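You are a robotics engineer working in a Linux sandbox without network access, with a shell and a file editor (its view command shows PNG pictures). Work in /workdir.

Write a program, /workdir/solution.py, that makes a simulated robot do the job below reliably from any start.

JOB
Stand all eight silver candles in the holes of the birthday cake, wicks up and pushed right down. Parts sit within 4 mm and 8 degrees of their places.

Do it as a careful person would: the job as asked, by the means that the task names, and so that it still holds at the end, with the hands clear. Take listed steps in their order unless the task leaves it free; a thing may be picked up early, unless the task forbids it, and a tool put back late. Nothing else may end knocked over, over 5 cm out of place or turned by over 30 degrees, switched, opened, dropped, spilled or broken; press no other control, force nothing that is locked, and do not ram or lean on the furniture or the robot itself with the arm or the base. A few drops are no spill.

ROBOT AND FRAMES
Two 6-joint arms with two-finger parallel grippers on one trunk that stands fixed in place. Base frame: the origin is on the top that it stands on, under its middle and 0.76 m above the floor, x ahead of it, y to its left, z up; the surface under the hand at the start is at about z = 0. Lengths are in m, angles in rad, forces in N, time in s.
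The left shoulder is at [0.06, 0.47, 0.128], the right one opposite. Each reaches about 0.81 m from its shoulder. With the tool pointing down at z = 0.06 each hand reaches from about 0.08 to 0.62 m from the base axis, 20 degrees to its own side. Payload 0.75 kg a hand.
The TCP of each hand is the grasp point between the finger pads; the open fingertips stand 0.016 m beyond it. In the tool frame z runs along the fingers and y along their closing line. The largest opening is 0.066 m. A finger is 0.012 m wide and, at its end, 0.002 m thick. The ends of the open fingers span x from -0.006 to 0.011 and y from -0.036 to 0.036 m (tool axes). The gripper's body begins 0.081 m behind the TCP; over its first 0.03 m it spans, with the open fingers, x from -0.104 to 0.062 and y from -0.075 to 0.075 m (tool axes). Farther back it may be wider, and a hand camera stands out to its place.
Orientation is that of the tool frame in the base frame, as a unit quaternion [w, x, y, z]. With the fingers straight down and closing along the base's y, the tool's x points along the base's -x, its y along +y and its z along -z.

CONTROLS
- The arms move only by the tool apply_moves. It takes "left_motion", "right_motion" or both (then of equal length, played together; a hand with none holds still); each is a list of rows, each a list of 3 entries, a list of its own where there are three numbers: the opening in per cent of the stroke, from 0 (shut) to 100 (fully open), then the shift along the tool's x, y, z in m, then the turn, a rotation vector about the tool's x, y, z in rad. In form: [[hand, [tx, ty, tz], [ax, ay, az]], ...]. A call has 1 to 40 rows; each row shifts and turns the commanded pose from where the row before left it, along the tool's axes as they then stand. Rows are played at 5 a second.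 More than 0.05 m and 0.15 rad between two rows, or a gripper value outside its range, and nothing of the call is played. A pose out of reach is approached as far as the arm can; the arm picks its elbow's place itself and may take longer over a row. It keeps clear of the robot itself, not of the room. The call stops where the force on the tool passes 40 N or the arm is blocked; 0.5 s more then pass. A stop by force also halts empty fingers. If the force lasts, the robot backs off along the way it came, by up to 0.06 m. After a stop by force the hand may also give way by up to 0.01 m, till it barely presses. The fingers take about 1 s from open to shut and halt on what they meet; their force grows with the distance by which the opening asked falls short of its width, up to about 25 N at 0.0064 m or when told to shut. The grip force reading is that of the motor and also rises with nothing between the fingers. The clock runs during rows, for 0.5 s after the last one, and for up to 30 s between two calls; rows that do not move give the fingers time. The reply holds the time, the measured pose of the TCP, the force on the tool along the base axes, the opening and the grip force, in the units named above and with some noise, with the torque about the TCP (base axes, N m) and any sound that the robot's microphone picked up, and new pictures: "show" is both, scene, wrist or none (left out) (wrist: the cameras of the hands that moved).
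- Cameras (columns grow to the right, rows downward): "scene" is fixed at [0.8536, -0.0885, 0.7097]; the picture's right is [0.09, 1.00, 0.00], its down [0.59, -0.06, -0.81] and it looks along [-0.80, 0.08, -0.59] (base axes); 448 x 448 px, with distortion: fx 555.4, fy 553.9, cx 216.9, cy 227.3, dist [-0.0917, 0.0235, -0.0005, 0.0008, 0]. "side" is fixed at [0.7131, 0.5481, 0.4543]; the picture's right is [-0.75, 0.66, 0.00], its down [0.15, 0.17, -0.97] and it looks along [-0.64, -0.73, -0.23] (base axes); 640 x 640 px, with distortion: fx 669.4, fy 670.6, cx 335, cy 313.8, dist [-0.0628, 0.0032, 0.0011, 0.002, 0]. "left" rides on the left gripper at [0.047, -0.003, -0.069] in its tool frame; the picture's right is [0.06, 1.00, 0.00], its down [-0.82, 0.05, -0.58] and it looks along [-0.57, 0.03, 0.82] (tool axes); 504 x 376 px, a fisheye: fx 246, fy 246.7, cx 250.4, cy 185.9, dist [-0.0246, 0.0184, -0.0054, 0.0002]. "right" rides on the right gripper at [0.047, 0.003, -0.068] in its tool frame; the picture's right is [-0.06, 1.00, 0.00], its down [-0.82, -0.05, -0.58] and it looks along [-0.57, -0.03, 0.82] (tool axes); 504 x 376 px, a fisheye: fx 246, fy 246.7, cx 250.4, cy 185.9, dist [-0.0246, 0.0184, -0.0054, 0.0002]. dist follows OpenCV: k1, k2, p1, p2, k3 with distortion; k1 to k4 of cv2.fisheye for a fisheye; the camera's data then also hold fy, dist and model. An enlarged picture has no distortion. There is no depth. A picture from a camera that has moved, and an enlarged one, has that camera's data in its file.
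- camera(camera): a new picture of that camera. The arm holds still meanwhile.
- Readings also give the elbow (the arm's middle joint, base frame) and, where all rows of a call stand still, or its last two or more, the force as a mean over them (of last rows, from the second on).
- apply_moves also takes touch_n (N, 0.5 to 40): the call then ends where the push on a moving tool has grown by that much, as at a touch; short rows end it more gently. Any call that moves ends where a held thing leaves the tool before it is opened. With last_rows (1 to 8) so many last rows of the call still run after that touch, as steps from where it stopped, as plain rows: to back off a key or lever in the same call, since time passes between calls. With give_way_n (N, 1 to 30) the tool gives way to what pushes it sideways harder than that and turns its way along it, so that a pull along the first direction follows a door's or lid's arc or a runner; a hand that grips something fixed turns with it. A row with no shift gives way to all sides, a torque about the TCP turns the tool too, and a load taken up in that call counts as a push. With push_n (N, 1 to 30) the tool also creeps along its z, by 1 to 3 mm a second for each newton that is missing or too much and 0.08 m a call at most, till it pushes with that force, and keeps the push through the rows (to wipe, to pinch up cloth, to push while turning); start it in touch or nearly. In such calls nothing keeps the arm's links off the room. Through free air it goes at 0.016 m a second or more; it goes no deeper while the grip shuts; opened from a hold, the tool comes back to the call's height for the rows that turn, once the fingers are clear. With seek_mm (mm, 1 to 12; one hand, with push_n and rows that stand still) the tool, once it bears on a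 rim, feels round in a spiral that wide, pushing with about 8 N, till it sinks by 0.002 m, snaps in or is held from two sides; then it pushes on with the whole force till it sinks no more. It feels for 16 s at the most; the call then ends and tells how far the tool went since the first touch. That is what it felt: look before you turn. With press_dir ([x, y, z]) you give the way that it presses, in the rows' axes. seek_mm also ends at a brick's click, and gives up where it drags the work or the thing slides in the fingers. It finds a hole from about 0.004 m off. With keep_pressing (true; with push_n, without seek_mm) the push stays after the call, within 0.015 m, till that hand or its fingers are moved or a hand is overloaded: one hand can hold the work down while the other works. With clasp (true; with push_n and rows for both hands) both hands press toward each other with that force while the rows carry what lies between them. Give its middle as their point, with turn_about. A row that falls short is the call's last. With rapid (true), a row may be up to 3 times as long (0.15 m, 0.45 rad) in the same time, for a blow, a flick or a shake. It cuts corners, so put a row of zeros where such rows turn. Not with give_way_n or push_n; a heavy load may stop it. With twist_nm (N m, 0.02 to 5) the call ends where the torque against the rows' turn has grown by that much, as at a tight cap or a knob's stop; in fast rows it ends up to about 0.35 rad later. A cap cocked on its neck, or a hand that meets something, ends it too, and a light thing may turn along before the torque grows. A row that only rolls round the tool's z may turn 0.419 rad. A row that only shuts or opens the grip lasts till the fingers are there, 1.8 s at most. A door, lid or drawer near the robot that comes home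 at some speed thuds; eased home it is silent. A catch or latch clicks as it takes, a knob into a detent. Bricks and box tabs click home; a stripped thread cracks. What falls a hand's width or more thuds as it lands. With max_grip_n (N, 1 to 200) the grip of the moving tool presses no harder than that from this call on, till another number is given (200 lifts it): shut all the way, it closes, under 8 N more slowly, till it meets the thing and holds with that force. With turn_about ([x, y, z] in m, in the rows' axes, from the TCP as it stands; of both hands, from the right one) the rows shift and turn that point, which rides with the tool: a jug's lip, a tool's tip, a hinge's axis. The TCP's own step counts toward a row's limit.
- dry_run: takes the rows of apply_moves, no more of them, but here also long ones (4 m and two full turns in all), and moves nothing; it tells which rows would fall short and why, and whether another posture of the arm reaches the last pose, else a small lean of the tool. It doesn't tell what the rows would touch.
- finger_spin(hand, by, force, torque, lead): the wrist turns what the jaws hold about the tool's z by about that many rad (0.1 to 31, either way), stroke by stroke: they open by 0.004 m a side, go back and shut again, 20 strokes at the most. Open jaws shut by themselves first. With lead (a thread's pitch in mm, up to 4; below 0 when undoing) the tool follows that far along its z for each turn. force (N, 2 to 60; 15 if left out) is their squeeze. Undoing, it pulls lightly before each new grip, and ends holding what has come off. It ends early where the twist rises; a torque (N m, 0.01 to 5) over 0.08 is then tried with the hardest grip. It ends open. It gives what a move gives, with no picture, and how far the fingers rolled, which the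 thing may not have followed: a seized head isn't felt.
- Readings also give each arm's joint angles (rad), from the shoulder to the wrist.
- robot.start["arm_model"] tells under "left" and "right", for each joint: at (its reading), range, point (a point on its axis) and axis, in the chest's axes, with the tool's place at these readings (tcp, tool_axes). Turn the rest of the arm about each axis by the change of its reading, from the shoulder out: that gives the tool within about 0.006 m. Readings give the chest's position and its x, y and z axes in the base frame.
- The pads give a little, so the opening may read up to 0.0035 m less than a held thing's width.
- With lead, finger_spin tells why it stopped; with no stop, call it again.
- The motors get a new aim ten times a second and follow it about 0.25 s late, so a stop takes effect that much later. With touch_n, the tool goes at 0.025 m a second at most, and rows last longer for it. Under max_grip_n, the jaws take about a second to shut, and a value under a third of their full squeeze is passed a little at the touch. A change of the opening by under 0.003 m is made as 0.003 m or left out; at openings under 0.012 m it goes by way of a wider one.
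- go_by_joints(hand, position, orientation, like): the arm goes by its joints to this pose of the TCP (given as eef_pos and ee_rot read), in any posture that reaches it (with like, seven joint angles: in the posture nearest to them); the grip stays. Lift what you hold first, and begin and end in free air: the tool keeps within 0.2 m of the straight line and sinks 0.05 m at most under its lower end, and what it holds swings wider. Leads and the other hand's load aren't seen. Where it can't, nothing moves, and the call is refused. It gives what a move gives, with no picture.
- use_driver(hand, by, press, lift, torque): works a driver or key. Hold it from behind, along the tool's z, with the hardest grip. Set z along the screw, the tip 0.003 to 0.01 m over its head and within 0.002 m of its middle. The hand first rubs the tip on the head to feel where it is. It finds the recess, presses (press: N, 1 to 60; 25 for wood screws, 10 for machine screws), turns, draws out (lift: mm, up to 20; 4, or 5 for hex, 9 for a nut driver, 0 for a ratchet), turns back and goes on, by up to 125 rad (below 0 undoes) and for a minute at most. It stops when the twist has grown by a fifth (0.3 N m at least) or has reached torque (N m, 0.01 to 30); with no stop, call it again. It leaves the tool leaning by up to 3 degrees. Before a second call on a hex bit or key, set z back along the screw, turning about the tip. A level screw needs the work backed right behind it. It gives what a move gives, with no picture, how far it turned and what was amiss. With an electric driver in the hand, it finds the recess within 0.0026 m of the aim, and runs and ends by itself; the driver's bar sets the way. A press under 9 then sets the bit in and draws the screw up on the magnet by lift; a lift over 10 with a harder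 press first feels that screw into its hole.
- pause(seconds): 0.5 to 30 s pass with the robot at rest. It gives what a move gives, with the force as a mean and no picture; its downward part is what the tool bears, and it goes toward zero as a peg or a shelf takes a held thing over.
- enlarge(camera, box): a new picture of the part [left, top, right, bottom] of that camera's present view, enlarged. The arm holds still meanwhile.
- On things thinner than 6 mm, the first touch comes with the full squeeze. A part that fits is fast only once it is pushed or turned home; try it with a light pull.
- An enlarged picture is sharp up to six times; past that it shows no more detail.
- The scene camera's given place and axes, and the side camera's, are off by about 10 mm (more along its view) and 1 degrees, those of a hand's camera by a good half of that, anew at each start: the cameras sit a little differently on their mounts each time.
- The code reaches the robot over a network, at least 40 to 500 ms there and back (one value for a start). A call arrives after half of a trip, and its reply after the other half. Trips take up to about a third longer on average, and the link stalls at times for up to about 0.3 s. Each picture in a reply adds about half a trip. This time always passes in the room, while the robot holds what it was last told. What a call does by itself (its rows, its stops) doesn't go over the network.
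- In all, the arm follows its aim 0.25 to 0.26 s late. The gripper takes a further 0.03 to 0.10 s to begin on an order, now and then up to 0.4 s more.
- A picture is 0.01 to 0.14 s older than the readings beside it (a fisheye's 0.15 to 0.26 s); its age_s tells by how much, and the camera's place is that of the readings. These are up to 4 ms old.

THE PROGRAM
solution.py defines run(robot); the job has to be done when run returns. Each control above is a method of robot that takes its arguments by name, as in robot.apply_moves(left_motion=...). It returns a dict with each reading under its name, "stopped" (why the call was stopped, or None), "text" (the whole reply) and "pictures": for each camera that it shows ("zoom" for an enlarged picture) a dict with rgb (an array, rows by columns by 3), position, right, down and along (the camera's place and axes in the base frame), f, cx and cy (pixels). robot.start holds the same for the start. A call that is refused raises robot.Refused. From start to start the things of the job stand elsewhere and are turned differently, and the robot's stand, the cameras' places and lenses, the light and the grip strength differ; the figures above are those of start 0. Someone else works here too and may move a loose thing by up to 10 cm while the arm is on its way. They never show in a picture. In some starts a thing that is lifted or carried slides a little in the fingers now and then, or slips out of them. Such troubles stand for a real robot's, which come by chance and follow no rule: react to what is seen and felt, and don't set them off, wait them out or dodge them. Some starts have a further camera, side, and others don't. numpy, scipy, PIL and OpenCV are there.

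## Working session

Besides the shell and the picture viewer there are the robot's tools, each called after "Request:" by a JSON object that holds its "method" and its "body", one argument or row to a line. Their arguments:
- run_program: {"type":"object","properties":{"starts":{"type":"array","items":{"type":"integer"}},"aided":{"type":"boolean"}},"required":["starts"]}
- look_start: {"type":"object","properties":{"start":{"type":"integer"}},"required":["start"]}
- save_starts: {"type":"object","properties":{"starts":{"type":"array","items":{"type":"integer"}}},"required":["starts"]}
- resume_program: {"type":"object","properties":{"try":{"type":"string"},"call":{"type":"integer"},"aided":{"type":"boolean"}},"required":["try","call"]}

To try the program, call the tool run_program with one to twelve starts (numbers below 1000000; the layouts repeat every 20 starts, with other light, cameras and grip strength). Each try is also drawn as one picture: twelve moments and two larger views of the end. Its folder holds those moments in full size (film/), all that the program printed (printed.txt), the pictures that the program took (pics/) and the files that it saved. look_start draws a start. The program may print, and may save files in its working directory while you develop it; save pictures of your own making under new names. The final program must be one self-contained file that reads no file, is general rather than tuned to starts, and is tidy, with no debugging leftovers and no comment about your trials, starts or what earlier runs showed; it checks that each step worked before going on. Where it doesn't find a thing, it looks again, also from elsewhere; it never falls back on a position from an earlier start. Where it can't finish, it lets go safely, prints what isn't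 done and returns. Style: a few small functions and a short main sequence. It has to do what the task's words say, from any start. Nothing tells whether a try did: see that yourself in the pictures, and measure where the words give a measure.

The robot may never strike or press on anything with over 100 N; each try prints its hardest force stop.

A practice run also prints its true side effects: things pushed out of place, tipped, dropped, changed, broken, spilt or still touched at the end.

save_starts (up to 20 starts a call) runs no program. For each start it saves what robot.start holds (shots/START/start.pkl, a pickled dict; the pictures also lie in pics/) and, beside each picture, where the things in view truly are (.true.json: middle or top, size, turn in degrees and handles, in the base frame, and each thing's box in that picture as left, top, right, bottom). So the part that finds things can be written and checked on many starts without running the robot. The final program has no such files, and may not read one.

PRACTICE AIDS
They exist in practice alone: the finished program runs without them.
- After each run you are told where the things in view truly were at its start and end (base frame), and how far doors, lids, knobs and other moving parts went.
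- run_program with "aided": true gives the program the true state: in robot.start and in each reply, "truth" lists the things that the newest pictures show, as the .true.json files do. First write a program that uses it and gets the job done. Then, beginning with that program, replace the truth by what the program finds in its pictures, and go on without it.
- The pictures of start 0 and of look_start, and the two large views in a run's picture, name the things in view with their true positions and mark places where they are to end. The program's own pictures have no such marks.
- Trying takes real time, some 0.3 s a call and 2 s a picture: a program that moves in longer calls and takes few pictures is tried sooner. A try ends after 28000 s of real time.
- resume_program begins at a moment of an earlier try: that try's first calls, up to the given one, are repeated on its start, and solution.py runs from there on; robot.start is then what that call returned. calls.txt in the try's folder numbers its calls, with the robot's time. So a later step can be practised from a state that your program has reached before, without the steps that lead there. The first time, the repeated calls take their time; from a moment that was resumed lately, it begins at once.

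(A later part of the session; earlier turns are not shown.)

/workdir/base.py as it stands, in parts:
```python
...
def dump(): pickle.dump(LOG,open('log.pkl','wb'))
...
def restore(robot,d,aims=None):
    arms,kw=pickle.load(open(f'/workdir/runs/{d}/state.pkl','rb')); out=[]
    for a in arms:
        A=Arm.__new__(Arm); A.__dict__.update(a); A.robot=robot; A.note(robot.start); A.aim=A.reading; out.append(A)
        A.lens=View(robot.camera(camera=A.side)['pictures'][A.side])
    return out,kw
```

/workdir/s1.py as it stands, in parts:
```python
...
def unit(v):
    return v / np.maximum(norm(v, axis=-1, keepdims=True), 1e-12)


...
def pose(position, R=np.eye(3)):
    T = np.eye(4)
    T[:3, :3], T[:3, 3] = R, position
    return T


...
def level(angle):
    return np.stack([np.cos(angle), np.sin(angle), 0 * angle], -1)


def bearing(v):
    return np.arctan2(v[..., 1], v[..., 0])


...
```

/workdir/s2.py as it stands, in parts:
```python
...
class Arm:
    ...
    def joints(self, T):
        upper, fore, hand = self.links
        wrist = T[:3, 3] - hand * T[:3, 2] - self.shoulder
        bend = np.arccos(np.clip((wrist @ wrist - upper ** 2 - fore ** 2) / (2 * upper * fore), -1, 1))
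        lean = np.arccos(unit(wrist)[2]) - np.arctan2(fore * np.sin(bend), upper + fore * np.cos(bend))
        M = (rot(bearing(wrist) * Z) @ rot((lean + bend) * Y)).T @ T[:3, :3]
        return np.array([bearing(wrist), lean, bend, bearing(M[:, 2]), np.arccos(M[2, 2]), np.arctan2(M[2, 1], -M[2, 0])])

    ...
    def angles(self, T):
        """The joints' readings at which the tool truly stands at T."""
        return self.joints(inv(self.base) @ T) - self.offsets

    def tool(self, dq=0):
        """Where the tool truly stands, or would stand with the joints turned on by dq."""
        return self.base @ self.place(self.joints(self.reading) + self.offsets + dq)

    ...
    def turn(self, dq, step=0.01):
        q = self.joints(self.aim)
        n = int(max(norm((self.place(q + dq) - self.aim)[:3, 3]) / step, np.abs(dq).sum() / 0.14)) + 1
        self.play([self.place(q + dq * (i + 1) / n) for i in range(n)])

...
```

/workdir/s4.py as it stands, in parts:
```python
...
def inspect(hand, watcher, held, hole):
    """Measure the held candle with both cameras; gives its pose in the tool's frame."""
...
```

```bash
cd /workdir && cat s1.py
```

```text
import cv2
import numpy as np
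from numpy.linalg import inv, norm
from scipy import ndimage
from scipy.optimize import least_squares
from scipy.spatial import cKDTree
from scipy.spatial.transform import Rotation

X, Y, Z = np.eye(3)

# The cake's shape, in mm from the point on the table under its middle: sugar pearls (x, y, radius), holes, wire picks.
SUGAR = np.array([
    (-52.3, -91.4, 1.9), (-30.6, -100.2, 1.7), (-25.4, -87.3, 2.4), (-28.7, -99.6, 2.0), (-19.9, -89.7, 3.4),
    (-19.5, -98.4, 2.8), (-6.6, -100.1, 2.9), (-6.7, -103.2, 1.9), (-5.1, -94.4, 2.3), (6.9, -99.7, 1.8),
    (17.1, -93.8, 3.2), (21.0, -91.7, 2.2), (30.3, -96.9, 2.5), (28.9, -92.3, 3.4), (42.9, -89.5, 3.4),
    (41.0, -80.8, 2.6), (53.5, -88.4, 3.0), (62.4, -77.4, 3.3), (57.9, -67.8, 3.1), (63.9, -61.9, 1.9),
    (67.6, -64.1, 2.0), (80.4, -51.5, 1.8), (94.4, -28.2, 2.9), (98.0, -18.7, 3.4), (94.8, 28.1, 1.9),
    (82.4, 29.5, 3.3), (86.9, 46.6, 1.7), (82.2, 49.2, 2.9), (79.3, 63.7, 3.2), (68.2, 60.2, 3.2),
    (70.0, 62.8, 2.5), (52.8, 73.4, 1.9), (48.9, 75.5, 1.8), (39.6, 84.6, 2.5), (34.2, 82.8, 2.2),
    (37.0, 93.6, 1.6), (23.8, 96.3, 1.7), (21.7, 99.6, 2.3), (12.3, 98.9, 2.0), (8.2, 87.9, 3.2), (7.5, 90.0, 3.2),
    (-4.5, 89.4, 3.0), (-6.8, 100.6, 1.6), (-13.4, 98.1, 2.2), (-12.9, 90.3, 2.9), (-17.7, 96.9, 2.5),
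    (-21.4, 87.2, 3.2), (-37.7, 87.1, 2.8)]) / 1000
PEARLS, PEARL_RADII = SUGAR * [1, 1, 0] + 0.19285 * Z, SUGAR[:, 2]
HOLES = np.array([(48.2, -68.1, 191), (0, 80.2, 191), (0.3, -80.3, 191), (-42.1, 67.8, 191), (-42, -0.7, 191),
                  (-41.7, -68.2, 191), (-74.2, 34.3, 191), (-74, -35.4, 191)]) / 1000
WIRES = [[(24.4, v - 3, z) for v, z in ((-12, 191), (-18, 235), (-33, 271), (-47, 293), (-62, 309), (-88, 320), (-102, 317), (-113, 302), (-117, 286), (-117, 250))],
         [(24.4, v - 3, z) for v, z in ((26, 191), (32, 235), (47, 265), (70, 292), (94, 307), (120, 307), (131, 302), (139, 282), (139, 241))],
         [(u, 1, z) for u, z in ((57, 191), (60, 240), (68, 290), (83, 330), (98, 340), (113, 335), (121, 310), (121, 275))]]
LENGTH, RADIUS, RACK_FLOOR, RACK_TOP, DEPTH, GRIP = 0.1177, 0.00275, 0.008, 0.032, 0.028, 0.063
RING, PITCH, HOVER = 0.22, 0.042, 0.018


def unit(v):
    return v / np.maximum(norm(v, axis=-1, keepdims=True), 1e-12)


def rot(v):
    return cv2.Rodrigues(np.asarray(v, float))[0]


def rotvec(R):
    return Rotation.from_matrix(R).as_rotvec()


def pose(position, R=np.eye(3)):
    T = np.eye(4)
    T[:3, :3], T[:3, 3] = R, position
    return T


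def apply(T, points):
    return np.asarray(points) @ T[:3, :3].T + T[:3, 3]


def level(angle):
    return np.stack([np.cos(angle), np.sin(angle), 0 * angle], -1)


def bearing(v):
    return np.arctan2(v[..., 1], v[..., 0])


def attitude(heading, tilt):
    """Tool axes for fingers that lean out of the vertical by tilt and point along heading."""
    return rot(heading * Z) @ rot((np.pi - tilt) * Y)


def dots(corners, gap=0.005):
    return np.vstack([np.linspace(a, b, int(norm(b - a) / gap) + 2) for a, b in zip(corners, corners[1:])])


class View:
    """A hand camera's picture together with the camera's pose T."""

    def __init__(self, picture):
        self.rgb = picture["rgb"]
        self.light = np.sqrt(self.rgb.astype(np.float32) / 255)
        self.f = np.array([picture["f"], picture.get("fy", picture["f"])])
        self.c = np.array([picture["cx"], picture["cy"]])
        self.lens = [*picture["dist"][::-1], 1] if picture.get("model") == "fisheye" else None
        axes = np.array([picture["right"], picture["down"], picture["along"]]).T
        self.T = pose(picture["position"], rot(rotvec(axes)))

    def project(self, points):
        d = apply(inv(self.T), points)
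        if self.lens is None:
            return d[..., :2] / np.maximum(d[..., 2:], 1e-4) * self.f + self.c
        angle = np.arctan2(norm(d[..., :2], axis=-1), d[..., 2])[..., None]
        return unit(d[..., :2]) * angle * np.polyval(self.lens, angle ** 2) * self.f + self.c

    def rays(self, pixels):
        m = (pixels - self.c) / self.f
        if self.lens is None:
            return unit(np.c_[m, np.ones(len(m))])
        angle = size = norm(m, axis=1, keepdims=True)
        for _ in range(5):
            angle = size / np.polyval(self.lens, angle ** 2)
        return np.c_[unit(m) * np.sin(angle), np.cos(angle)]

    def sample(self, points):
        uv = self.project(points).astype(np.float32)
        return cv2.remap(self.light, uv, None, cv2.INTER_LINEAR, borderValue=[np.nan] * 3)


def white_spots(view):
    """Directions and angular radii of the small round white things in a picture."""
    grey = view.light.min(2)
    scales = np.geomspace(1, 12, 10)
    S = np.array([-s * s * cv2.Laplacian(cv2.GaussianBlur(grey, (0, 0), s), cv2.CV_32F) for s in scales])
    k, y, x = np.nonzero(((S == ndimage.maximum_filter(S, 3)) & (S > 0.08))[:-1, 3:-3, 3:-3])
    n = np.array([[S[k, y + 3 + i, x + 3 + j] for j in (-1, 0, 1)] for i in (-1, 0, 1)])
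    gx, gy = (n[1, 2] - n[1, 0]) / 2, (n[2, 1] - n[0, 1]) / 2
    xx, yy = n[1, 2] + n[1, 0] - 2 * n[1, 1], n[2, 1] + n[0, 1] - 2 * n[1, 1]
    xy = (n[2, 2] + n[0, 0] - n[2, 0] - n[0, 2]) / 4
    det = xx * yy - xy * xy
    ok = det > 0.19 * (xx + yy) ** 2
    pixels = np.c_[x, y][ok] + 3 - np.c_[yy * gx - xy * gy, xx * gy - xy * gx][ok] / det[ok, None]
    rays = view.rays(pixels)
    return rays, norm(view.rays(pixels + [1, 0]) - rays, axis=1) * scales[k[ok]] * 1.414


def match_pearls(rays, sizes, guess, trust):
    """Fit a camera's pose in the cake's frame to the middles of the sugar pearls; gives a score and the pose."""
    tree, T = cKDTree(rays), guess
    prior = np.diag([(0.0003 * 0.25 / trust) ** 2] * 3 + [(0.0003 / trust) ** 2] * 3) / 0.2 ** 2
    for slack in (5, 5, 4, 3, 2.5, 2, 1.5, 1.2, 1, 1):
        d = apply(inv(T), PEARLS)
        far, e = norm(d, axis=1), unit(d)
        gap, j = tree.query(e)
        gap, own = gap * far * 1000, cKDTree(e)
        ok = (gap < slack) & (own.query(rays[j])[1] == np.arange(len(e)))
        ok &= np.abs(np.log(sizes[j] * far / PEARL_RADII)) < 0.6
        if slack < 2:
            ok &= own.query(e, 2)[0][:, 1] * far > 1.6 * PEARL_RADII
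        if ok.sum() < 5:
            return 0, guess
        e, w = e[ok], np.repeat(1 / (1 + (2.5 * gap[ok] / slack) ** 2), 3)
        turn, shift = -np.cross(np.eye(3), e[:, None]), (np.eye(3) - e[..., None] * e[:, None]) / far[ok, None, None]
        J = np.concatenate([turn, shift], 2).reshape(-1, 6)
        back = inv(T) @ guess
        x = np.linalg.solve(J.T * w @ J + prior,
                            J.T * w @ (e - rays[j[ok]]).ravel() + prior @ np.r_[rotvec(back[:3, :3]), back[:3, 3]])
        T = T @ pose(x[3:], rot(x[:3]))
    return np.exp(-(gap[ok] / 0.4) ** 2 / 2).sum(), T


def fit_pearls(view, trust):
    """Refine a view's pose in the cake's frame on the rims of the pearls; gives how many whole rims agree."""
    guess, swell, angles = view.T, 0.0, np.radians(np.linspace(-30, 210, 16))[:, None]
    prior = np.diag([(0.00015 / trust) ** 2] * 3 + [(0.0006 / trust) ** 2] * 3 + [4])
    for slack in np.geomspace(0.0024, 0.0006, 14):
        sight, radii = PEARLS - view.T[:3, 3], PEARL_RADII + swell
        across = unit(np.cross(sight, Z))
        outward = np.cos(angles) * across[:, None] + np.sin(angles) * np.cross(across, unit(sight))[:, None]
        beside = unit(sight[:, None] + (radii[:, None, None] + 0.0006) * outward)
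        i, k = np.nonzero((norm(beside[:, :, None] - unit(sight), axis=-1) * norm(sight, axis=1) > radii + 0.0002).all(2))
        outward, steps = outward[i, k], np.linspace(-1, 1, 21) * (slack + 0.0004)
        white = np.nan_to_num(view.sample(PEARLS[i, None] + (radii[i, None] + steps)[..., None] * outward[:, None]).min(2), nan=-1)
        drop, inside = np.maximum(-np.diff(white), 0) ** 3 + 1e-12, white[:, :8].max(1)
        gap = drop @ (steps[1:] + steps[:-1]) / 2 / drop.sum(1)
        w = np.clip((inside - white[:, -8:].min(1) - 0.12) / 0.15, 0, 1) * (white.min(1) >= 0) * (inside > 0.55)
        w = w / (1 + (3 * gap / slack) ** 2)
        J = np.c_[np.cross(outward, sight[i]), -outward, np.ones(len(i))]
        back = np.r_[rotvec(guess[:3, :3] @ view.T[:3, :3].T), (guess - view.T)[:3, 3], -swell]
        x = np.linalg.solve(J.T * w @ J + prior, J.T * w @ gap + prior @ back)
        view.T, swell = pose(view.T[:3, 3] + x[3:6], rot(x[:3]) @ view.T[:3, :3]), swell + x[6]
    return w[np.abs(gap) < 0.0003].sum() / len(angles)


def find_cake(view):
    """Search a picture for the pattern of pearls; gives a match score and the camera's pose in the cake's frame."""
    rays, sizes = white_spots(view)
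    d, height = rays @ view.T[:3, :3].T, view.T[2, 3] - PEARLS[:, 2].mean()
    far = height / np.maximum(-d[:, 2], 1e-3)
    spots = (d @ [1, 1j, 0] * far)[(far * sizes > 0.001) & (far * sizes < 0.005) & (far < 0.5)]
    if len(spots) < 8:
        return 0, view.T
    def cell(z):
        return tuple(np.clip(part * 1000 + 500.5, 0, 999).astype(int) for part in (z.real, z.imag))
    empty = np.ones((1000, 1000), np.uint8)
    empty[cell(spots)] = 0
    near = np.exp(-(cv2.distanceTransform(empty, cv2.DIST_L2, 3) / 3) ** 2) + 0.1
    near = np.maximum(np.log(near / cv2.blur(near, (25, 25))), -0.3)
    pearls, (i, j), guesses = PEARLS @ [1, 1j, 0], np.nonzero(~np.eye(len(spots), dtype=bool)), []
    pairs = np.random.default_rng(0).choice(pearls, (150, 2))
    for a, b in pairs[np.abs(pairs[:, 0] - pairs[:, 1]) > 0.07][:60]:
        scale = (spots[i] - spots[j]) / (a - b)
        ok = np.abs(np.log(np.abs(scale) + 1e-9)) < 0.2
        scale, centre = scale[ok], spots[i[ok]] - scale[ok] * a
        votes = near[cell(scale[:, None] * pearls + centre[:, None])].sum(1)
        guesses += [(votes[k], scale[k], -centre[k] / scale[k]) for k in np.argsort(-votes)[:2]]
    fits = [match_pearls(rays, sizes, pose([at.real, at.imag, view.T[2, 3] - height + height / abs(scale)],
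                                         rot(-np.angle(scale) * Z) @ view.T[:3, :3]), 0.03)
            for _, scale, at in sorted(guesses, key=lambda g: -g[0])[:25]]
    return max(fits, key=lambda fit: fit[0], default=(0, view.T))


def greyness(view, spots):
    """How clearly an upright candle shows at each spot of the table, as a grey line against the wood."""
    centres = spots[:, None] + np.arange(0.036, 0.12, 0.007)[:, None] * Z
    sight = centres - view.T[:3, 3]
    side = unit(np.cross(Z, sight)) * (RADIUS + 1.5 * norm(sight, axis=-1, keepdims=True) / view.f[0])
    left, middle, right = (c[..., 2] / (c.sum(-1) + 0.1) for c in (view.sample(centres + k * side) for k in (-1, 0, 1)))
    return np.clip(np.nan_to_num(middle - np.maximum(left, right)) / 0.03, -0.3, 1).mean(1)


def find_row(views, count):
    """The best fitting row of upright candles, from right to left, and the score of each."""
    cell, corner = 0.0015, np.array([0.02, -0.36, 0])
    grid = corner + cell * np.stack([*np.mgrid[:270, :480], np.zeros((270, 480))], -1)
    votes = ndimage.gaussian_filter(sum(np.array([greyness(view, line) for line in grid]) for view in views), 0.6)
    fits = []
    for angle in np.radians(np.arange(40, 140, 0.4)):
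        steps = np.rint(np.outer(np.arange(count) * PITCH / cell, level(angle)[:2])).astype(int)
        total = sum(np.roll(votes, -step, (0, 1)) for step in steps)
        first = np.unravel_index(total.argmax(), total.shape)
        fits.append((total.max(), angle, first, votes[tuple(((first + steps) % votes.shape).T)]))
    _, angle, first, scores = max(fits, key=lambda fit: fit[0])
    return grid[first] + np.outer(np.arange(count) * PITCH, level(angle)), scores


def outline(view, centres, axis, radius=RADIUS):
    """How clearly both edges of a rod show at each of a grid of centres, whose first index runs along the rod."""
    sight = centres - view.T[:3, 3]
    side, pixel = unit(np.cross(axis, sight)), np.maximum(0.7 * norm(sight, axis=-1, keepdims=True) / view.f[0], 0.0002)
    edges = []
    for r in (-radius, radius):
        step = view.sample(centres + (r + pixel) * side) - view.sample(centres + (r - pixel) * side)
        edges.append(norm(ndimage.uniform_filter1d(np.nan_to_num(step), 5, axis=0), axis=-1))
    left, right = (edge / (edge + 0.08) for edge in edges)
    return np.sqrt(left * right)


def trace(view, foot, axis, span, slack):
    """Find a candle near a guessed line: the side direction, the sideways gaps at both ends of span, and a score."""
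    side = unit(np.cross(axis, foot - view.T[:3, 3]))
    along, beside = np.arange(*span, 0.001), np.linspace(-slack, slack, 61)
    shown = outline(view, foot + along[:, None, None] * axis + beside[:, None] * side, axis)
    ends = np.mgrid[:61, :61]
    scores = shown[np.arange(len(along))[:, None, None], np.linspace(*ends, len(along)).round().astype(int)].mean(0)
    best = np.unravel_index(scores.argmax(), scores.shape)
    return side, beside[list(best)], scores.max()


def measure(views, foot, axis, span=(0.004, 0.108), slacks=(0.012, 0.003, 0.001)):
    """Refine a candle's line on two views; gives its foot, its axis and the weaker view's score."""
    for slack in slacks:
        sides, gaps, scores = zip(*(trace(view, foot, axis, span, slack) for view in views))
        low, high = foot + np.outer(span, axis) + np.linalg.lstsq(np.array(sides), np.array(gaps), rcond=0.1)[0].T
        axis = unit(high - low)
        foot = low - span[0] * axis
    return foot, axis, scores


def find_top(view, foot, axis, reach=0.02):
    """How far a candle's wax tip lies beyond its expected place on the candle's line, and how clearly it shows."""
    along = np.arange(LENGTH - reach - 0.008, LENGTH + reach + 0.008, 0.00025)
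    beside = np.linspace(-0.0042, 0.0042, 25)[:, None] * unit(np.cross(axis, foot - view.T[:3, 3]))
    strip = view.sample(foot + along[:, None, None] * axis + beside)
    body = np.minimum(*(norm(strip[:, 6:19] - strip[:, None, k].mean(2), axis=-1) for k in ([0, 1], [-2, -1]))).mean(1)
    body = np.nan_to_num(body / (body + 0.1))
    step = np.convolve(body, np.sin(np.linspace(-np.pi, np.pi, 65)), "valid") / 20
    return along[32 + step.argmax()] - LENGTH, step.max()
```

```bash
cd /workdir && cat s2.py s3.py
```

```text
class Trouble(Exception):
    """A step did not work."""


class Arm:
    """One arm with its hand camera. Poses given to it and by it are corrected for the errors of its readings."""

    def __init__(self, robot, side):
        self.robot, self.side, start = robot, side, robot.start
        model, chest = start["arm_model"][side], pose(start["chest position"], np.transpose(start["chest axes"]))
        points = apply(chest, [*model["point"], model["tcp"]])
        self.shoulder, self.links = points[1], norm(points[[3, 5, 7]] - points[[1, 3, 5]], axis=1)
        self.note(start)
        self.aim, self.opening = self.reading, 100.0
        self.lens = View(start["pictures"][side])
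        self.mount = inv(self.reading) @ self.lens.T
        self.base, self.offsets, self.seat, self.cake = np.eye(4), np.zeros(6), self.mount, None

    def note(self, reply):
        w, *xyz = reply[self.side + "_ee_rot"]
        self.reading = pose(reply[self.side + "_eef_pos"], Rotation.from_quat([*xyz, w]).as_matrix())

    def joints(self, T):
        upper, fore, hand = self.links
        wrist = T[:3, 3] - hand * T[:3, 2] - self.shoulder
        bend = np.arccos(np.clip((wrist @ wrist - upper ** 2 - fore ** 2) / (2 * upper * fore), -1, 1))
        lean = np.arccos(unit(wrist)[2]) - np.arctan2(fore * np.sin(bend), upper + fore * np.cos(bend))
        M = (rot(bearing(wrist) * Z) @ rot((lean + bend) * Y)).T @ T[:3, :3]
        return np.array([bearing(wrist), lean, bend, bearing(M[:, 2]), np.arccos(M[2, 2]), np.arctan2(M[2, 1], -M[2, 0])])

    def place(self, q):
        upper = rot(q[0] * Z) @ rot(q[1] * Y)
        fore = upper @ rot(q[2] * Y)
        hand = fore @ rot(q[3] * Z) @ rot(q[4] * Y) @ rot(q[5] * Z)
        return pose(self.shoulder + self.links @ [upper[:, 2], fore[:, 2], hand[:, 2]], hand)

    def angles(self, T):
        """The joints' readings at which the tool truly stands at T."""
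        return self.joints(inv(self.base) @ T) - self.offsets

    def tool(self, dq=0):
        """Where the tool truly stands, or would stand with the joints turned on by dq."""
        return self.base @ self.place(self.joints(self.reading) + self.offsets + dq)

    def reaches(self, T):
        q = np.degrees(self.angles(T))
        return 21 < q[2] < 140 and abs(q[3]) < 150 and 22 < q[4] < 118 and abs(q[5]) < 160

    def look(self, around=None):
        """A new picture; enlarged round the given points, if any."""
        if around is None:
            view = View(self.robot.camera(camera=self.side)["pictures"][self.side])
        else:
            self.lens.T = self.tool() @ self.seat
            size = np.array(self.lens.rgb.shape[1::-1])
            uv = np.clip(self.lens.project(around), 0, size)
            half = np.clip(np.ptp(uv, axis=0).max() / 2 + 8, 40, 180)
            middle = np.clip((uv.min(0) + uv.max(0)) / 2, half, size - half)
            box = np.r_[middle - half, middle + half].astype(int).tolist()
            view = View(self.robot.enlarge(camera=self.side, box=box)["pictures"]["zoom"])
        self.reading = view.T @ inv(self.mount)
        view.T = self.tool() @ self.seat
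        return view

    def calibrate(self, sights):
        """Fit the joints' offsets, the camera's seat and the lean of the arm's base to sightings of the cake."""
        def parts(x):
            return x[:6], self.mount @ pose(x[9:12], rot(x[6:9])), pose(x[12:15], rot(x[15:]))

        def misfit(x):
            offsets, seat, cake = parts(x)
            gaps = [inv(self.place(self.joints(reading) + offsets) @ seat) @ cake @ seen for reading, seen in sights]
            spread = [0.001, 0.01, 0.01, 0.03, 0.03, 0.05] + [0.008] * 3 + [0.006] * 3 + [9, 9, 0.002, 0.008, 0.008, 99]
            return np.concatenate([x / spread] + [np.r_[gap[:3, 3] / 0.0003, rotvec(gap[:3, :3]) / 0.001] for gap in gaps])
        cake = sights[-1][0] @ self.mount @ inv(sights[-1][1])
        fit = least_squares(misfit, np.r_[np.zeros(12), cake[:3, 3], rotvec(cake[:3, :3])])
        self.offsets, self.seat, cake = parts(fit.x)
        self.cake = pose(cake[:3, 3] * [1, 1, 0], rot(bearing(cake[:3, 0]) * Z))
        self.base = self.cake @ inv(cake)
        return fit.fun[18:].std()

    def play(self, path):
        rows = []
        for T in path:
            step, self.aim = inv(self.aim) @ T, T
            rows.append([self.opening, step[:3, 3].tolist(), rotvec(step[:3, :3]).tolist()])
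        for i in range(0, len(rows), 40):
            reply = self.robot.apply_moves(**{self.side + "_motion": rows[i:i + 40]})
            self.note(reply)
            lag = inv(self.reading) @ path[:i + 40][-1]
            if reply["stopped"] or norm(lag[:3, 3]) > 0.03 or norm(rotvec(lag[:3, :3])) > 0.07:
                self.aim = self.reading
                raise Trouble(f"the {self.side} arm was held up ({reply['stopped']})")

    def go(self, T, step=0.025, round_cake=False):
        """Move to a pose, in a straight line or on a bow round the cake; the wrist turns joint by joint."""
        first, last = self.joints(self.aim), self.angles(T)
        a, b = self.aim[:3, 3], self.place(last)[:3, 3]
        n = int(max(norm(b - a) / step, np.abs(last - first).sum() / 0.14)) + 1
        points = np.linspace(a, b, n + 1)[1:]
        if round_cake:
            centre = self.cake[:3, 3]
            ends = np.array([a, b]) - centre
            radii, angles = np.linspace(*np.c_[norm(ends[:, :2], axis=1), bearing(-ends)], n + 1)[1:].T
            points[:, :2] = (centre - radii[:, None] * level(angles))[:, :2]
        self.play([pose(p, self.place(q)[:3, :3]) for p, q in zip(points, np.linspace(first, last, n + 1)[1:])])

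    def turn(self, dq, step=0.01):
        q = self.joints(self.aim)
        n = int(max(norm((self.place(q + dq) - self.aim)[:3, 3]) / step, np.abs(dq).sum() / 0.14)) + 1
        self.play([self.place(q + dq * (i + 1) / n) for i in range(n)])

    def settle(self, T, within=0.0015, step=0.01):
        """Move to a nearby pose and take up the lag of the soft joints."""
        for _ in range(8):
            if norm((T - self.tool())[:3, 3]) < within and norm(T - self.tool()) < 0.02:
                break
            self.turn(self.angles(T) - self.joints(self.reading), step)

    def grip(self, width):
        self.opening = min(100.0, 100 * width / 0.066)
        self.play([self.aim])


def hand_boxes(opening):
    """The hand as boxes in the tool frame: x, y and z ranges."""
    half = opening * 500
    boxes = [((-25, 25), (-75, 75), (-103, -77)), ((-30, 30), (-35, 35), (-240, -95)), ((-104, -20), (-21, 21), (-140, -98)),
             ((20, 64), (-9, 9), (-90, -68)), ((-28, 28), (-half - 28, half + 28), (-78, -44))]
    for z in range(-44, 16, 5):
        x, y = np.interp(z, [-50, -38, 16], [28, 20, 6]), half + np.interp(z, [-60, -35, 16], [28, 25, 2])
        boxes.append(((-x, x), (-y, y), (z, z + 5)))
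    return np.array(boxes) / 1000


def clearance(points, T, opening):
    boxes, local = hand_boxes(opening), apply(inv(T), points)[:, None]
    local = local[norm(local[:, 0] + 0.11 * Z, axis=1) < 0.18]
    return norm(np.maximum(np.maximum(boxes[..., 0] - local, local - boxes[..., 1]), 0), axis=2).min(initial=0.05)


def cake_points(filled):
    """Points on the cake, its stand, its picks and its candles, in the cake's frame."""
    ring = level(np.linspace(0, 2 * np.pi, 100))
    rims = [r * ring + z * Z for r, z in ((0.171, 0.105), (0.15, 0.1), (0.114, 0.15), (0.114, 0.19), (0.09, 0.192), (0.065, 0.192))]
    wires = [dots(np.array(wire) / 1000) for wire in WIRES]
    balls = [wire[-2] + 0.006 * ring[::12] for wire in wires]
    return np.vstack(rims + wires + balls + [dots([hole, hole + 0.1 * Z]) for hole in filled])


def rack_points(row, along):
    """Points on the rack, on the candles in it and on the robot's pole."""
    top = [dots([row[0] - 0.32 * along, row[-1] + 0.02 * along], 0.01)[-34:] + k * np.cross(Z, along) + RACK_TOP * Z for k in (-0.025, 0, 0.025)]
    pole = [dots([0.025 * d, 0.025 * d + 0.5 * Z], 0.02) for d in level(np.arange(0, 6.3, 0.8))]
    return np.vstack(top + pole + [dots([c + RACK_TOP * Z, c + 0.135 * Z]) for c in row[1:]])


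def ring_point(cake, point, heading):
    rel, d = (point - cake[:3, 3]) * [1, 1, 0], level(heading)
    return point - d * (rel @ d + np.sqrt((rel @ d) ** 2 + RING ** 2 - rel @ rel))


def rate(arm, points, stops):
    """Free room round the hand at the tightest of some (pose, opening) stops; negative if one is out of reach."""
    if not all(arm.reaches(T) for T, _ in stops):
        return -1
    return min(min(clearance(points, T, opening) for T, opening in stops), 0.016)


def plan_place(arm, hole, points):
    """Poses of the hand for one hole: where it comes in from the ring round the cake, and over the hole."""
    def option(heading, tilt, ease):
        R, hover = attitude(heading, tilt), hole + (GRIP + HOVER) * Z
        entry, seat, back = ring_point(arm.cake, hover, heading), hole + (GRIP - DEPTH) * Z, -0.025 * level(heading)
        way = [pose(hover + k * (entry - hover), attitude(heading - k * ease, tilt)) for k in (0, 0.15, 0.3, 0.5, 0.75, 1)]
        room = rate(arm, points, [(pose(p, R), 0.012) for p in (seat, seat + back, hover + back)] + [(T, 0.004) for T in way])
        return room - 0.002 * abs(heading - 0.3) - 0.002 * ease - 0.004 * tilt, room, way[-1], way[0]
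    for tilts in ([55], [65, 75, 80]):
        best = max((option(*np.radians([h, t, e])) for h in range(-20, 131, 3) for t in tilts for e in (0, 25)), key=lambda o: o[0])
        if best[1] > 0.008:
            break
    return best[1:]


def plan_pick(arm, spot, points, hover):
    """The pose in which the hand takes a candle from the rack, leaning as it will over the cake."""
    def option(heading):
        R, at, back = attitude(heading, np.arccos(-hover[2, 2])), spot + (RACK_FLOOR + GRIP) * Z, -0.04 * level(heading)
        room = rate(arm, points, [(pose(at + back + 0.09 * Z, R), 0.025), (pose(at + back, R), 0.025), (pose(at, R), 0.025),
                                  (pose(at + 0.06 * Z, R), 0.004), (pose(at + 0.14 * Z, R), 0.004)])
        q = arm.angles(pose(at, R))
        return room - 0.0005 * np.abs(q - arm.angles(hover)).sum() + 0.003 * min(q[4], 0.7), room, pose(at, R)
    return max((option(h) for h in np.radians(np.arange(-20, 141, 5))), key=lambda o: o[0])[1:]


def plan_watch(arm, hole, heading, filled):
    """A pose from which the other hand's camera sees a candle over this hole from the side and apart from the rest."""
    centre, options = arm.cake[:3, 3], []
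    for angle in np.radians(np.arange(60, 181, 3)):
        eye = centre + 0.285 * level(angle) + 0.32 * Z
        sight = bearing(hole - eye)
        apart = np.abs(bearing(np.reshape(filled, (-1, 3)) - eye) - sight).min(initial=0.06)
        for turn in (0, 0.25, 0.5):
            T = pose(np.zeros(3), attitude(sight - turn, 1.0))
            T[:3, 3] = eye - apply(T, arm.seat[:3, 3])
            if arm.angles(T)[2] > 0.35:
                options.append((abs(np.sin(sight - heading)) + 15 * apart - turn, angle, T))
    return max(options, key=lambda o: o[:2])[2]
```

```bash
cd /workdir && cat s4.py base.py flow.py flow_full.py
```

```text
PARK = pose([0.33, 0.40, 0.36], attitude(-0.5, 0.5))
HOME = pose([0.27, -0.22, 0.34], attitude(0.4, 0.6))
LOOKOUTS = {"right": [pose([0.33, y, 0.38], attitude(0.45, 0.4)) for y in (-0.2, -0.11, -0.3)],
            "left": [pose([0.33, y, 0.36], attitude(-0.45, 0.55)) for y in (0.06, 0.15)]}
TOURS = {"right": [(10, 25, 0.15, 0.36), (-5, 45, 0.16, 0.31), (15, 50, 0.16, 0.28), (40, 35, 0.15, 0.34), (75, 30, 0.16, 0.34), (75, 50, 0.18, 0.30)],
         "left": [(-35, 30, 0.18, 0.35), (-55, 45, 0.19, 0.31), (-75, 35, 0.19, 0.34), (-90, 50, 0.19, 0.31)]}
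SURVEY = [pose(p, attitude(*np.radians(a))) for p, a in (((0.33, -0.33, 0.34), (95, 28)), ((0.33, -0.15, 0.37), (95, 25)),
                                                         ((0.16, -0.25, 0.32), (15, 15)), ((0.17, -0.28, 0.26), (70, 35)))]


def note(*args, **kw):
    pass


def sight(arm):
    """Search for the cake and take a close picture of it; gives the arm's reading and the camera's pose in the cake's frame."""
    arm.robot.pause(seconds=0.5)
    wide = arm.look()
    score, seen = find_cake(wide)
    if score < 5:
        return []
    view = arm.look(apply(wide.T @ inv(seen), PEARLS))
    view.T = match_pearls(*white_spots(view), seen, 0.01)[1]
    score = fit_pearls(view, 0.02)
    note("sight", view, side=arm.side, score=score)
    return [(arm.reading, view.T)] if score > 9 else []


def learn(arm):
    """Find the cake and look at it from several sides to learn the errors of the arm and its camera."""
    for lookout in LOOKOUTS[arm.side] * 2:
        arm.go(lookout)
        sights = sight(arm)
        if not sights:
            continue
        arm.calibrate(sights)
        for heading, tilt, distance, height in TOURS[arm.side]:
            T = pose(arm.cake[:3, 3] - distance * level(np.radians(heading)) + height * Z, attitude(*np.radians([heading, tilt])))
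            if arm.reaches(T):
                arm.go(T, round_cake=True)
                sights += sight(arm)
        misfit = arm.calibrate(sights)
        note("learn", side=arm.side, n=len(sights), misfit=misfit, cake=arm.cake[:3, 3])
        if len(sights) > 3 and misfit < 1.5:
            return
    raise Trouble(f"the {arm.side} camera did not find the cake")


def survey(arm, count):
    """The places of the candles that stand in the rack."""
    views = []
    arm.grip(0.066)
    for T in SURVEY:
        arm.go(T)
        arm.robot.pause(seconds=0.5)
        views.append(arm.look())
    row, scores = find_row(views, count)
    note("survey", *views, first=row[0], last=row[-1], scores=scores)
    arm.go(HOME)
    return row


def shifted(T, by):
    return pose(T[:3, 3] + by, T[:3, :3])


def spot_candle(views, spot, reach):
    """The place near spot where the views best show a candle standing in the rack, and the score."""
    grid = spot + np.stack([*np.mgrid[-reach:reach:41j, -reach:reach:41j], np.zeros((41, 41))], -1).reshape(-1, 3)
    scores = np.array([outline(view, grid + np.arange(0.036, 0.11, 0.002)[:, None, None] * Z, Z).mean(0) for view in views])
    best = scores.sum(0).argmax()
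    return grid[best], scores[:, best]


def pick(arm, grasp, points):
    """Take the candle from the rack."""
    spot, ahead = grasp[:3, 3] * [1, 1, 0], unit(grasp[:3, 2] * [1, 1, 0])
    above = shifted(grasp, 0.09 * Z - 0.04 * ahead)
    aside = max((shifted(above, k * grasp[:3, 1]) for k in (-0.05, 0.05)), key=lambda T: rate(arm, points, [(T, 0.025)]))
    arm.grip(0.025)
    arm.go(shifted(aside, 0.05 * Z), round_cake=True)
    views = []
    for T in (aside, above):
        arm.go(T)
        arm.robot.pause(seconds=0.5)
        views.append(arm.look())
    found, scores = spot_candle(views, spot, 0.012)
    note("above", *views, gap=found - spot, scores=scores)
    grasp = shifted(grasp, found - spot)
    arm.go(shifted(grasp, -0.04 * ahead), 0.015)
    arm.settle(shifted(grasp, -0.04 * ahead), 0.002)
    views.append(arm.look())
    again, scores = spot_candle(views[::2], found, 0.006)
    note("before", views[-1], gap=again - found, scores=scores, at=again)
    grasp = shifted(grasp, again - found)
    arm.settle(grasp)
    note("grasp", gap=(arm.tool() - grasp)[:3, 3])
    arm.grip(0)
    held = inv(arm.tool()) @ pose(again + RACK_FLOOR * Z)
    arm.turn(arm.angles(shifted(grasp, 0.035 * Z)) - arm.angles(grasp), 0.006)
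    arm.go(shifted(grasp, 0.14 * Z))
    return held


def track_cake(arm, zoom):
    """Correct an arm's idea of the cake's pose on a new picture of the pearls; gives the score."""
    view = arm.look(apply(arm.cake, PEARLS) if zoom else None)
    camera = view.T
    view.T = match_pearls(*white_spots(view), inv(arm.cake) @ camera, 0.002)[1]
    score = fit_pearls(view, 0.002)
    cake = camera @ inv(view.T)
    note("track", view, side=arm.side, score=score, moved=(cake - arm.cake)[:3, 3] + (cake - arm.cake)[:3, 2] * 0.19, turned=rotvec(cake[:3, :3] @ arm.cake[:3, :3].T))
    if score > 3:
        arm.cake = cake
    return view


def inspect(hand, watcher, held, hole):
    """Measure the held candle with both cameras; gives its pose in the tool's frame."""
    candle, views = inv(hand.cake) @ hand.tool() @ held, []
    for arm in (watcher, hand):
        wide = track_cake(arm, arm is watcher)
        views.append(arm.look(apply(arm.cake, np.vstack([hole - 0.008 * Z, apply(candle, [0 * Z, 0.055 * Z])]))))
        views[-1].T = inv(arm.cake) @ views[-1].T
    candle = inv(hand.cake) @ hand.tool() @ held
    foot, axis, scores = measure(views, candle[:3, 3], candle[:3, 2], (max(0.005, hole[2] + 0.004 - candle[2, 3]), 0.05))
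    slide, clear = find_top(wide, foot, axis)
    foot = foot + slide * axis
    note("measure", *views, clear=clear, gap=foot - candle[:3, 3], axis=axis, scores=np.array(scores), foot=foot - hole, hole=hole)
    return inv(hand.tool()) @ hand.cake @ pose(foot, rot(np.cross(candle[:3, 2], axis)) @ candle[:3, :3])


def upright(hand, held, foot):
    """The tool's pose that stands the held candle upright with its foot at a point of the cake's frame."""
    candle = hand.tool() @ held
    return pose(apply(hand.cake, foot), rot(np.cross(candle[:3, 2], hand.cake[:3, 2])) @ candle[:3, :3]) @ inv(held)


def lower(hand, held, hole, height):
    """Lower the foot by the shoulder alone, steering it over the hole with the wrist, whose joints slide finely."""
    def foot(dq=0):
        return (inv(hand.cake) @ hand.tool(dq) @ held)[:3, 3] - hole
    for _ in range(60):
        at, moves = foot(), np.array([foot(dq) - foot() for dq in np.eye(6) * 1e-4]) / 1e-4
        down = max(at[2] - height, 0) / -moves[1, 2]
        miss = (at + moves[1] * np.clip(at[2] / -moves[1, 2], 0, down))[:2]
        note("lower", at=at, miss=miss, q=hand.joints(hand.reading), aim=hand.joints(hand.aim))
        dq = np.zeros(6)
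        if norm(miss) > 0.0003 + 0.1 * max(at[2] - 0.003, 0) and at[2] > -0.001:
            dq[3:5] = np.linalg.solve(moves[3:5, :2].T, -miss)
        elif at[2] > height + 0.0007:
            dq[1] = min(down, 0.002 / -moves[1, 2])
        else:
            return
        hand.turn(dq, 0.002)


def place(hand, watcher, held, hole, entry, hover):
    hand.go(entry, round_cake=True)
    hand.go(hover, 0.012)
    hand.settle(hover, 0.003)
    held = inspect(hand, watcher, held, hole)
    hand.settle(upright(hand, held, hole + 0.011 * Z), 0.0012)
    lower(hand, held, hole, 0.006)
    held = inspect(hand, watcher, held, hole)
    lower(hand, held, hole, -0.005)
    held = inspect(hand, watcher, held, hole)
    return held
import pickle
exec(''.join(open('/workdir/s%d.py'%i).read() for i in (1,2,3,4)))
np.set_printoptions(precision=2,suppress=True,linewidth=200)
LOG=[]; QUIET=False
def note(tag,*views,**kw):
    LOG.append((tag,[{k:(v if k!='rgb' else cv2.imencode('.png',v)[1]) for k,v in w.__dict__.items() if k!='light'} for w in views],kw))
    MM=('gap','moved','foot','at','miss','first','last','cake')
    if not QUIET: print(tag,*['%s=%s'%(k,np.round(v*1e3,1) if k in MM else np.round(np.degrees(v),2) if k in('axis','turned','q','aim') else v if isinstance(v,str) else np.round(v,2)) for k,v in kw.items() if k!='hole'])
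def dump(): pickle.dump(LOG,open('log.pkl','wb'))
def save(*arms,**kw): pickle.dump(([{k:v for k,v in a.__dict__.items() if k not in('robot','lens')} for a in arms],kw),open('state.pkl','wb'))
def restore(robot,d,aims=None):
    arms,kw=pickle.load(open(f'/workdir/runs/{d}/state.pkl','rb')); out=[]
    for a in arms:
        A=Arm.__new__(Arm); A.__dict__.update(a); A.robot=robot; A.note(robot.start); A.aim=A.reading; out.append(A)
        A.lens=View(robot.camera(camera=A.side)['pictures'][A.side])
    return out,kw
from base import *
import base
def run(robot):
  try:
    (hand,watcher),kw=restore(robot,'014_start20'); hole=HOLES[4]; base.QUIET=True
    held=inv(kw['hover'])@pose(kw['hover'][:3,3]-GRIP*Z)
    held=inspect(hand,watcher,held,hole); held=inspect(hand,watcher,held,hole)
    foot=lambda dq=0:(inv(hand.cake)@hand.tool(dq)@held)[:3,3]-hole
    W=np.radians([0,0,0,1,-1,0])
    for off in ((0,0),(0.7,-.5),(0,-.9),(.7,.5),(1.4,0),(-.7,-.5),(.7,-1.4),(0,.9),(-.7,.5),(1.4,-1)):
        off=np.array(off)/1e3
        hand.settle(upright(hand,held,hole+np.r_[off,0.008]),0.0012); robot.pause(seconds=0.5)
        held=inspect(hand,watcher,held,hole); log=[]
        tr=[t for t in robot.camera(camera='right')['truth'] if 'silver' in t['name'] and t['centre'][2]>.2]
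        if tr: print('truth-mine',(np.array(tr[0]['centre'])-[.47,-.07,0]-apply(inv(hand.cake)@hand.tool()@held,0.0635*Z))*1e3,end=' ')
        for n in range(40):
            at=foot(); M=np.array([foot(dq)-at for dq in np.eye(6)*1e-4])/1e-4; miss=(at-M[1]*at[2]/M[1,2])[:2]-off; dq=np.zeros(6)
            if at[2]<0.0015: dq[1]=0.003/M[1,2]; hand.turn(dq)
            elif at[2]>0.004 and norm(miss)<0.0015: dq[1]=-0.0013/M[1,2]; hand.turn(dq)
            elif norm(miss)>0.0004:
                dq[3:5]=np.linalg.solve(M[3:5,:2].T,-miss*0.6); q=hand.joints(hand.aim)+dq
                hand.play([hand.place(q+W*k) for k in(-.6,.45,-.3,.15,0)])
            else: break
        log=[foot()]
        for k in range(8):
            dq=np.zeros(6); dq[1]=-0.0015/M[1,2]; hand.turn(dq); log.append(foot())
            if foot()[2]<-0.001: break
        old=hand.cake,watcher.cake; h0=held
        held=inspect(hand,watcher,held,hole)
        print('try',off*1e3,n,'path',*[(p*1e3).round(1) for p in log],'\n     foot',foot()*1e3,'inhand',(inv(h0)@held)[:3,3]*1e3,'sink %.1f'%((watcher.cake-old[1])[2,3]*1e3))
        if foot()[2]<-0.001 and abs((inv(h0)@held)[2,3])<0.0008:
            for k in range(3): hand.turn(dq); print('     more',foot()*1e3)
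            held=inspect(hand,watcher,held,hole); print('     foot',foot()*1e3,'inhand',(inv(h0)@held)[:3,3]*1e3,'sink %.1f'%((watcher.cake-old[1])[2,3]*1e3))
        hand.play([shifted(hand.aim,0.007*k*Z) for k in(1,2,3)]); hand.cake,watcher.cake=old
  finally: dump()
import pickle
exec(''.join(open('/workdir/s%d.py'%i).read() for i in (1,2,3,4)))
np.set_printoptions(precision=2,suppress=True,linewidth=200)
LOG=[]
def note(tag,*views,**kw):
    LOG.append((tag,[{k:(v if k!='rgb' else cv2.imencode('.png',v)[1]) for k,v in w.__dict__.items() if k!='light'} for w in views],kw))
    MM=('gap','moved','foot','at','miss','first','last','cake')
    print(tag,*['%s=%s'%(k,np.round(v*1e3,1) if k in MM else np.round(np.degrees(v),2) if k in('axis','turned','q','aim') else v if isinstance(v,str) else np.round(v,2)) for k,v in kw.items() if k!='hole'])
def dump(): pickle.dump(LOG,open('log.pkl','wb'))
def save(*arms,**kw): pickle.dump(([{k:v for k,v in a.__dict__.items() if k!='robot'} for a in arms],kw),open('state.pkl','wb'))
def run(robot):
  try:
    hand,watcher=Arm(robot,'right'),Arm(robot,'left')
    watcher.go(PARK); hand.grip(0); watcher.grip(0); hand.go(HOME); learn(watcher); watcher.go(PARK); learn(hand)
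    row=survey(hand,8); along=unit(row[-1]-row[0])
    i=4; hole=HOLES[i]
    points=np.vstack([apply(hand.cake,cake_points([])),rack_points(row,along)])
    room,entry,hover=plan_place(hand,apply(hand.cake,hole),points); room2,grasp=plan_pick(hand,row[0],points,hover); note('plan',room=room*1e3,room2=room2*1e3)
    held=pick(hand,grasp,points)
    watcher.go(plan_watch(watcher,apply(watcher.cake,hole),bearing(hover[:3,2]),[]))
    held=place(hand,watcher,held,hole,entry,hover)
    save(hand,watcher,held=held,row=row,entry=entry,hover=hover)
  finally: dump()
```

```bash
cd /workdir && cat > flow.py <<'E'
from base import *
import base
def leaning(hand,ref,held,foot,axis):
    candle=inv(hand.cake)@ref@held
    c=np.cross(candle[:3,2],axis)
    return hand.cake@pose(foot,rot(unit(c)*np.arcsin(norm(c)))@candle[:3,:3])@inv(held)
def run(robot):
  try:
    (hand,watcher),kw=restore(robot,'014_start20'); hole=HOLES[4]; base.QUIET=True
    held=inv(kw['hover'])@pose(kw['hover'][:3,3]-GRIP*Z); ref=kw['hover']
    held=inspect(hand,watcher,held,hole); held=inspect(hand,watcher,held,hole)
    print('links',hand.links,'heading',np.degrees(bearing(ref[:3,2])),'q',np.degrees(hand.joints(hand.reading)))
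    foot=lambda dq=0:(inv(hand.cake)@hand.tool(dq)@held)[:3,3]-hole
    u=level(bearing(ref[:3,2])-np.pi/2)
    for rep in range(3):
      for th in list(np.arange(0,21,2.5))+list(np.arange(17.5,0,-2.5)):
        z=0.038-(20-th)*0.0009
        T=leaning(hand,ref,held,hole+z*Z,np.cos(np.radians(th))*Z+np.sin(np.radians(th))*u)
        q0=hand.joints(hand.reading)
        hand.turn(hand.angles(T)-q0,(0.01,0.002,0.0007)[rep])
        q=hand.joints(hand.reading)
        print(th,'err',(foot()-z*Z)*1e3,'moved',np.degrees(q-q0),'lag',np.degrees(hand.joints(hand.aim)-q))
  finally: dump()
E
cat solution.py
```

```text
import sys
sys.path.insert(0,'/workdir')
from flow import *
```

Request:
{"method": "resume_program", "body": {
  "try": "014_start20",
  "call": 88,
  "aided": true
}}

```text
start 20: the program ran to its end; ended at 247 s after 58 calls; force stops 0; side effects: candle is still touched; picture: runs/018_start20/film.png
truly, at the start (base frame, m): silver birthday candle middle [0.203, 0.124, 0.072], turned 179.0 degrees; silver birthday candle middle [0.202, 0.082, 0.072], turned 179.0 degrees; silver birthday candle middle [0.202, 0.04, 0.072], turned 179.0 degrees; silver birthday candle middle [0.201, -0.002, 0.072], turned 179.0 degrees; silver birthday candle middle [0.2, -0.044, 0.072], turned 179.0 degrees; silver birthday candle middle [0.199, -0.086, 0.072], turned 179.0 degrees; silver birthday candle middle [0.199, -0.128, 0.072], turned 179.0 degrees; silver birthday candle middle [0.198, -0.17, 0.072], turned 179.0 degrees; pearl cake pick middle [0.496, -0.138, 0.242], turned -90.0 degrees; pearl cake pick middle [0.496, 0.01, 0.237], turned 90.0 degrees; chocolate birthday cake middle [0.47, -0.07, 0.157], turned 0.0 degrees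; pearl cake pick middle [0.561, -0.066, 0.252], turned 0.0 degrees; greeting card middle [0.501, 0.52, 0.074], turned -85.0 degrees; black mobile phone middle [0.29, 0.44, 0.005], turned -80.0 degrees; phone side button middle [0.324, 0.408, 0.005], slid to -0.0 (shut 0.0, open 0.001); glass cake stand middle [0.47, -0.07, 0.053], turned 180.0 degrees
truly, at the end (base frame, m): silver birthday candle middle [0.203, 0.124, 0.072], turned 179.0 degrees; silver birthday candle middle [0.202, 0.082, 0.072], turned 179.0 degrees; silver birthday candle middle [0.202, 0.04, 0.072], turned 179.0 degrees; silver birthday candle middle [0.201, -0.002, 0.072], turned 179.0 degrees; silver birthday candle middle [0.2, -0.044, 0.072], turned 179.0 degrees; silver birthday candle middle [0.199, -0.086, 0.072], turned 179.0 degrees; silver birthday candle middle [0.199, -0.128, 0.072], turned 179.0 degrees; silver birthday candle middle [0.43, -0.074, 0.278], turned 179.0 degrees; pearl cake pick middle [0.496, -0.138, 0.242], turned -90.0 degrees; pearl cake pick middle [0.496, 0.01, 0.237], turned 90.0 degrees; pearl cake pick middle [0.561, -0.066, 0.252], turned 0.0 degrees; chocolate birthday cake middle [0.47, -0.07, 0.157], turned 0.0 degrees; glass cake stand middle [0.47, -0.07, 0.053], turned 180.0 degrees; wooden candle block middle [0.201, -0.023, 0.016], turned -91.0 degrees; lighter safety slide middle [0.285, -0.28, 0.011], slid to -0.0 (shut 0.0, open 0.008); red candle lighter middle [0.305, -0.304, 0.011], turned 20.0 degrees
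truly, parts that move: phone side button slides from 0 (shut) to 1 (open) mm: -0 at the start, -0 to -0 on the way, -0 at the end; lighter safety slide slides from 0 (shut) to 8 (open) mm: -0 at the start, -0 to -0 on the way, -0 at the end
8 -1.93  3.76] moved [ 1.45  1.07 -1.76 -3.    2.96  0.08] lag [ 0.31  0.23 -0.61  0.06  0.71 -0.11]
12.5 err [-0.21 -0.37  0.43] moved [ 1.08  1.66 -1.82 -1.69  2.8   0.03] lag [ 0.2   0.17 -0.38  0.18  0.25 -0.16]
10.0 err [ 0.14  0.22 -0.01] moved [ 0.81  0.96 -0.97 -1.64  1.56 -0.26] lag [ 0.2   0.14 -0.37  0.23  0.29 -0.19]
7.5 err [-1.05  0.69  0.21] moved [ 0.86  0.99 -1.31 -1.05  2.2  -0.33] lag [ 0.22  0.15 -0.23 -0.31  0.17 -0.2 ]
5.0 err [ 0.82 -0.19  0.13] moved [ 0.93  1.25 -1.28 -2.29  2.09 -0.7 ] lag [ 0.19 -0.02  0.01 -0.12 -0.02  0.09]
2.5 err [-0.4  -0.03 -0.16] moved [ 0.84  0.61 -0.31 -1.64  1.18  0.25] lag [ 0.18  0.31 -0.62  0.18  0.57 -0.35]
0.0 err [0.21 0.37 0.06] moved [ 0.84  1.82 -2.48 -0.86  3.13 -1.47] lag [ 0.16 -0.07  0.07 -0.12 -0.04  0.14]
2.5 err [ 1.08  4.12 -8.04] moved [-0.58 -0.04  1.06  0.89 -2.16  1.22] lag [-0.12 -1.53  0.86  0.15 -0.42 -0.06]
5.0 err [-1.44 -1.01  0.47] moved [-1.06 -3.02  2.58  1.63 -2.64  0.42] lag [-0.19 -1.07  0.25  0.32 -0.14 -0.19]
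7.5 err [ 0.37 -0.09 -0.52] moved [-0.84 -0.46  0.49  1.36 -1.54  0.46] lag [-0.29 -1.21  0.32  0.69 -0.33 -0.39]
10.0 err [ 0.72 -0.91  0.42] moved [-1.18 -1.32  1.42  2.11 -2.44  0.08] lag [-0.1  -1.07  0.16  0.59 -0.11 -0.34]
12.5 err [-0.35  0.74  0.73] moved [-0.78 -0.95  1.09  1.92 -2.16  0.01] lag [-0.05 -0.97  0.1   0.29  0.2  -0.07]
15.0 err [-0.54  0.73  0.16] moved [-0.65 -0.69  0.81  1.27 -1.3   0.74] lag [-0.27 -1.14  0.42  0.52 -0.28 -0.41]
17.5 err [ 0.39 -0.14  0.06] moved [-1.16 -1.04  1.44  2.06 -2.54 -0.39] lag [-0.27 -1.18  0.49  0.6  -0.33 -0.35]
20.0 err [-0.51  0.36 -0.45] moved [-0.93 -1.01  1.52  2.1  -2.47  0.22] lag [-0.27 -1.09  0.23  0.62 -0.04 -0.65]
17.5 err [ 0.   -4.88  2.1 ] moved [ 0.56 -0.04 -0.31 -2.23  1.78  0.11] lag [ 0.1  -0.08 -0.92  0.83  0.59 -0.92]
15.0 err [-0.66  0.01  4.36] moved [ 1.33  1.65 -2.7  -1.37  3.07 -0.48] lag [ 0.08  0.19 -0.56  0.5   0.27 -0.71]
12.5 err [-0.08  0.7  -0.9 ] moved [ 0.86  1.35 -0.86 -1.86  1.63 -0.19] lag [ 0.12  0.08 -0.53  0.22  0.41 -0.44]
10.0 err [-0.19  0.44  0.81] moved [ 1.01  0.95 -1.42 -1.93  2.47  0.14] lag [ 0.07  0.01 -0.26  0.16  0.14 -0.54]
7.5 err [-0.54 -0.46 -0.23] moved [ 0.7   0.7  -0.52 -1.42  1.37 -0.52] lag [ 0.2   0.28 -0.66 -0.13  0.54 -0.44]
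5.0 err [ 0.53 -0.87  0.03] moved [ 1.09  1.34 -1.52 -2.37  2.57 -0.08] lag [ 0.12  0.27 -0.72  0.38  0.38 -0.66]
2.5 err [0.71 0.47 1.73] moved [ 0.7   0.99 -1.3  -0.97  1.53 -1.02] lag [ 0.19  0.36 -0.65  0.34  0.66 -0.34]
```

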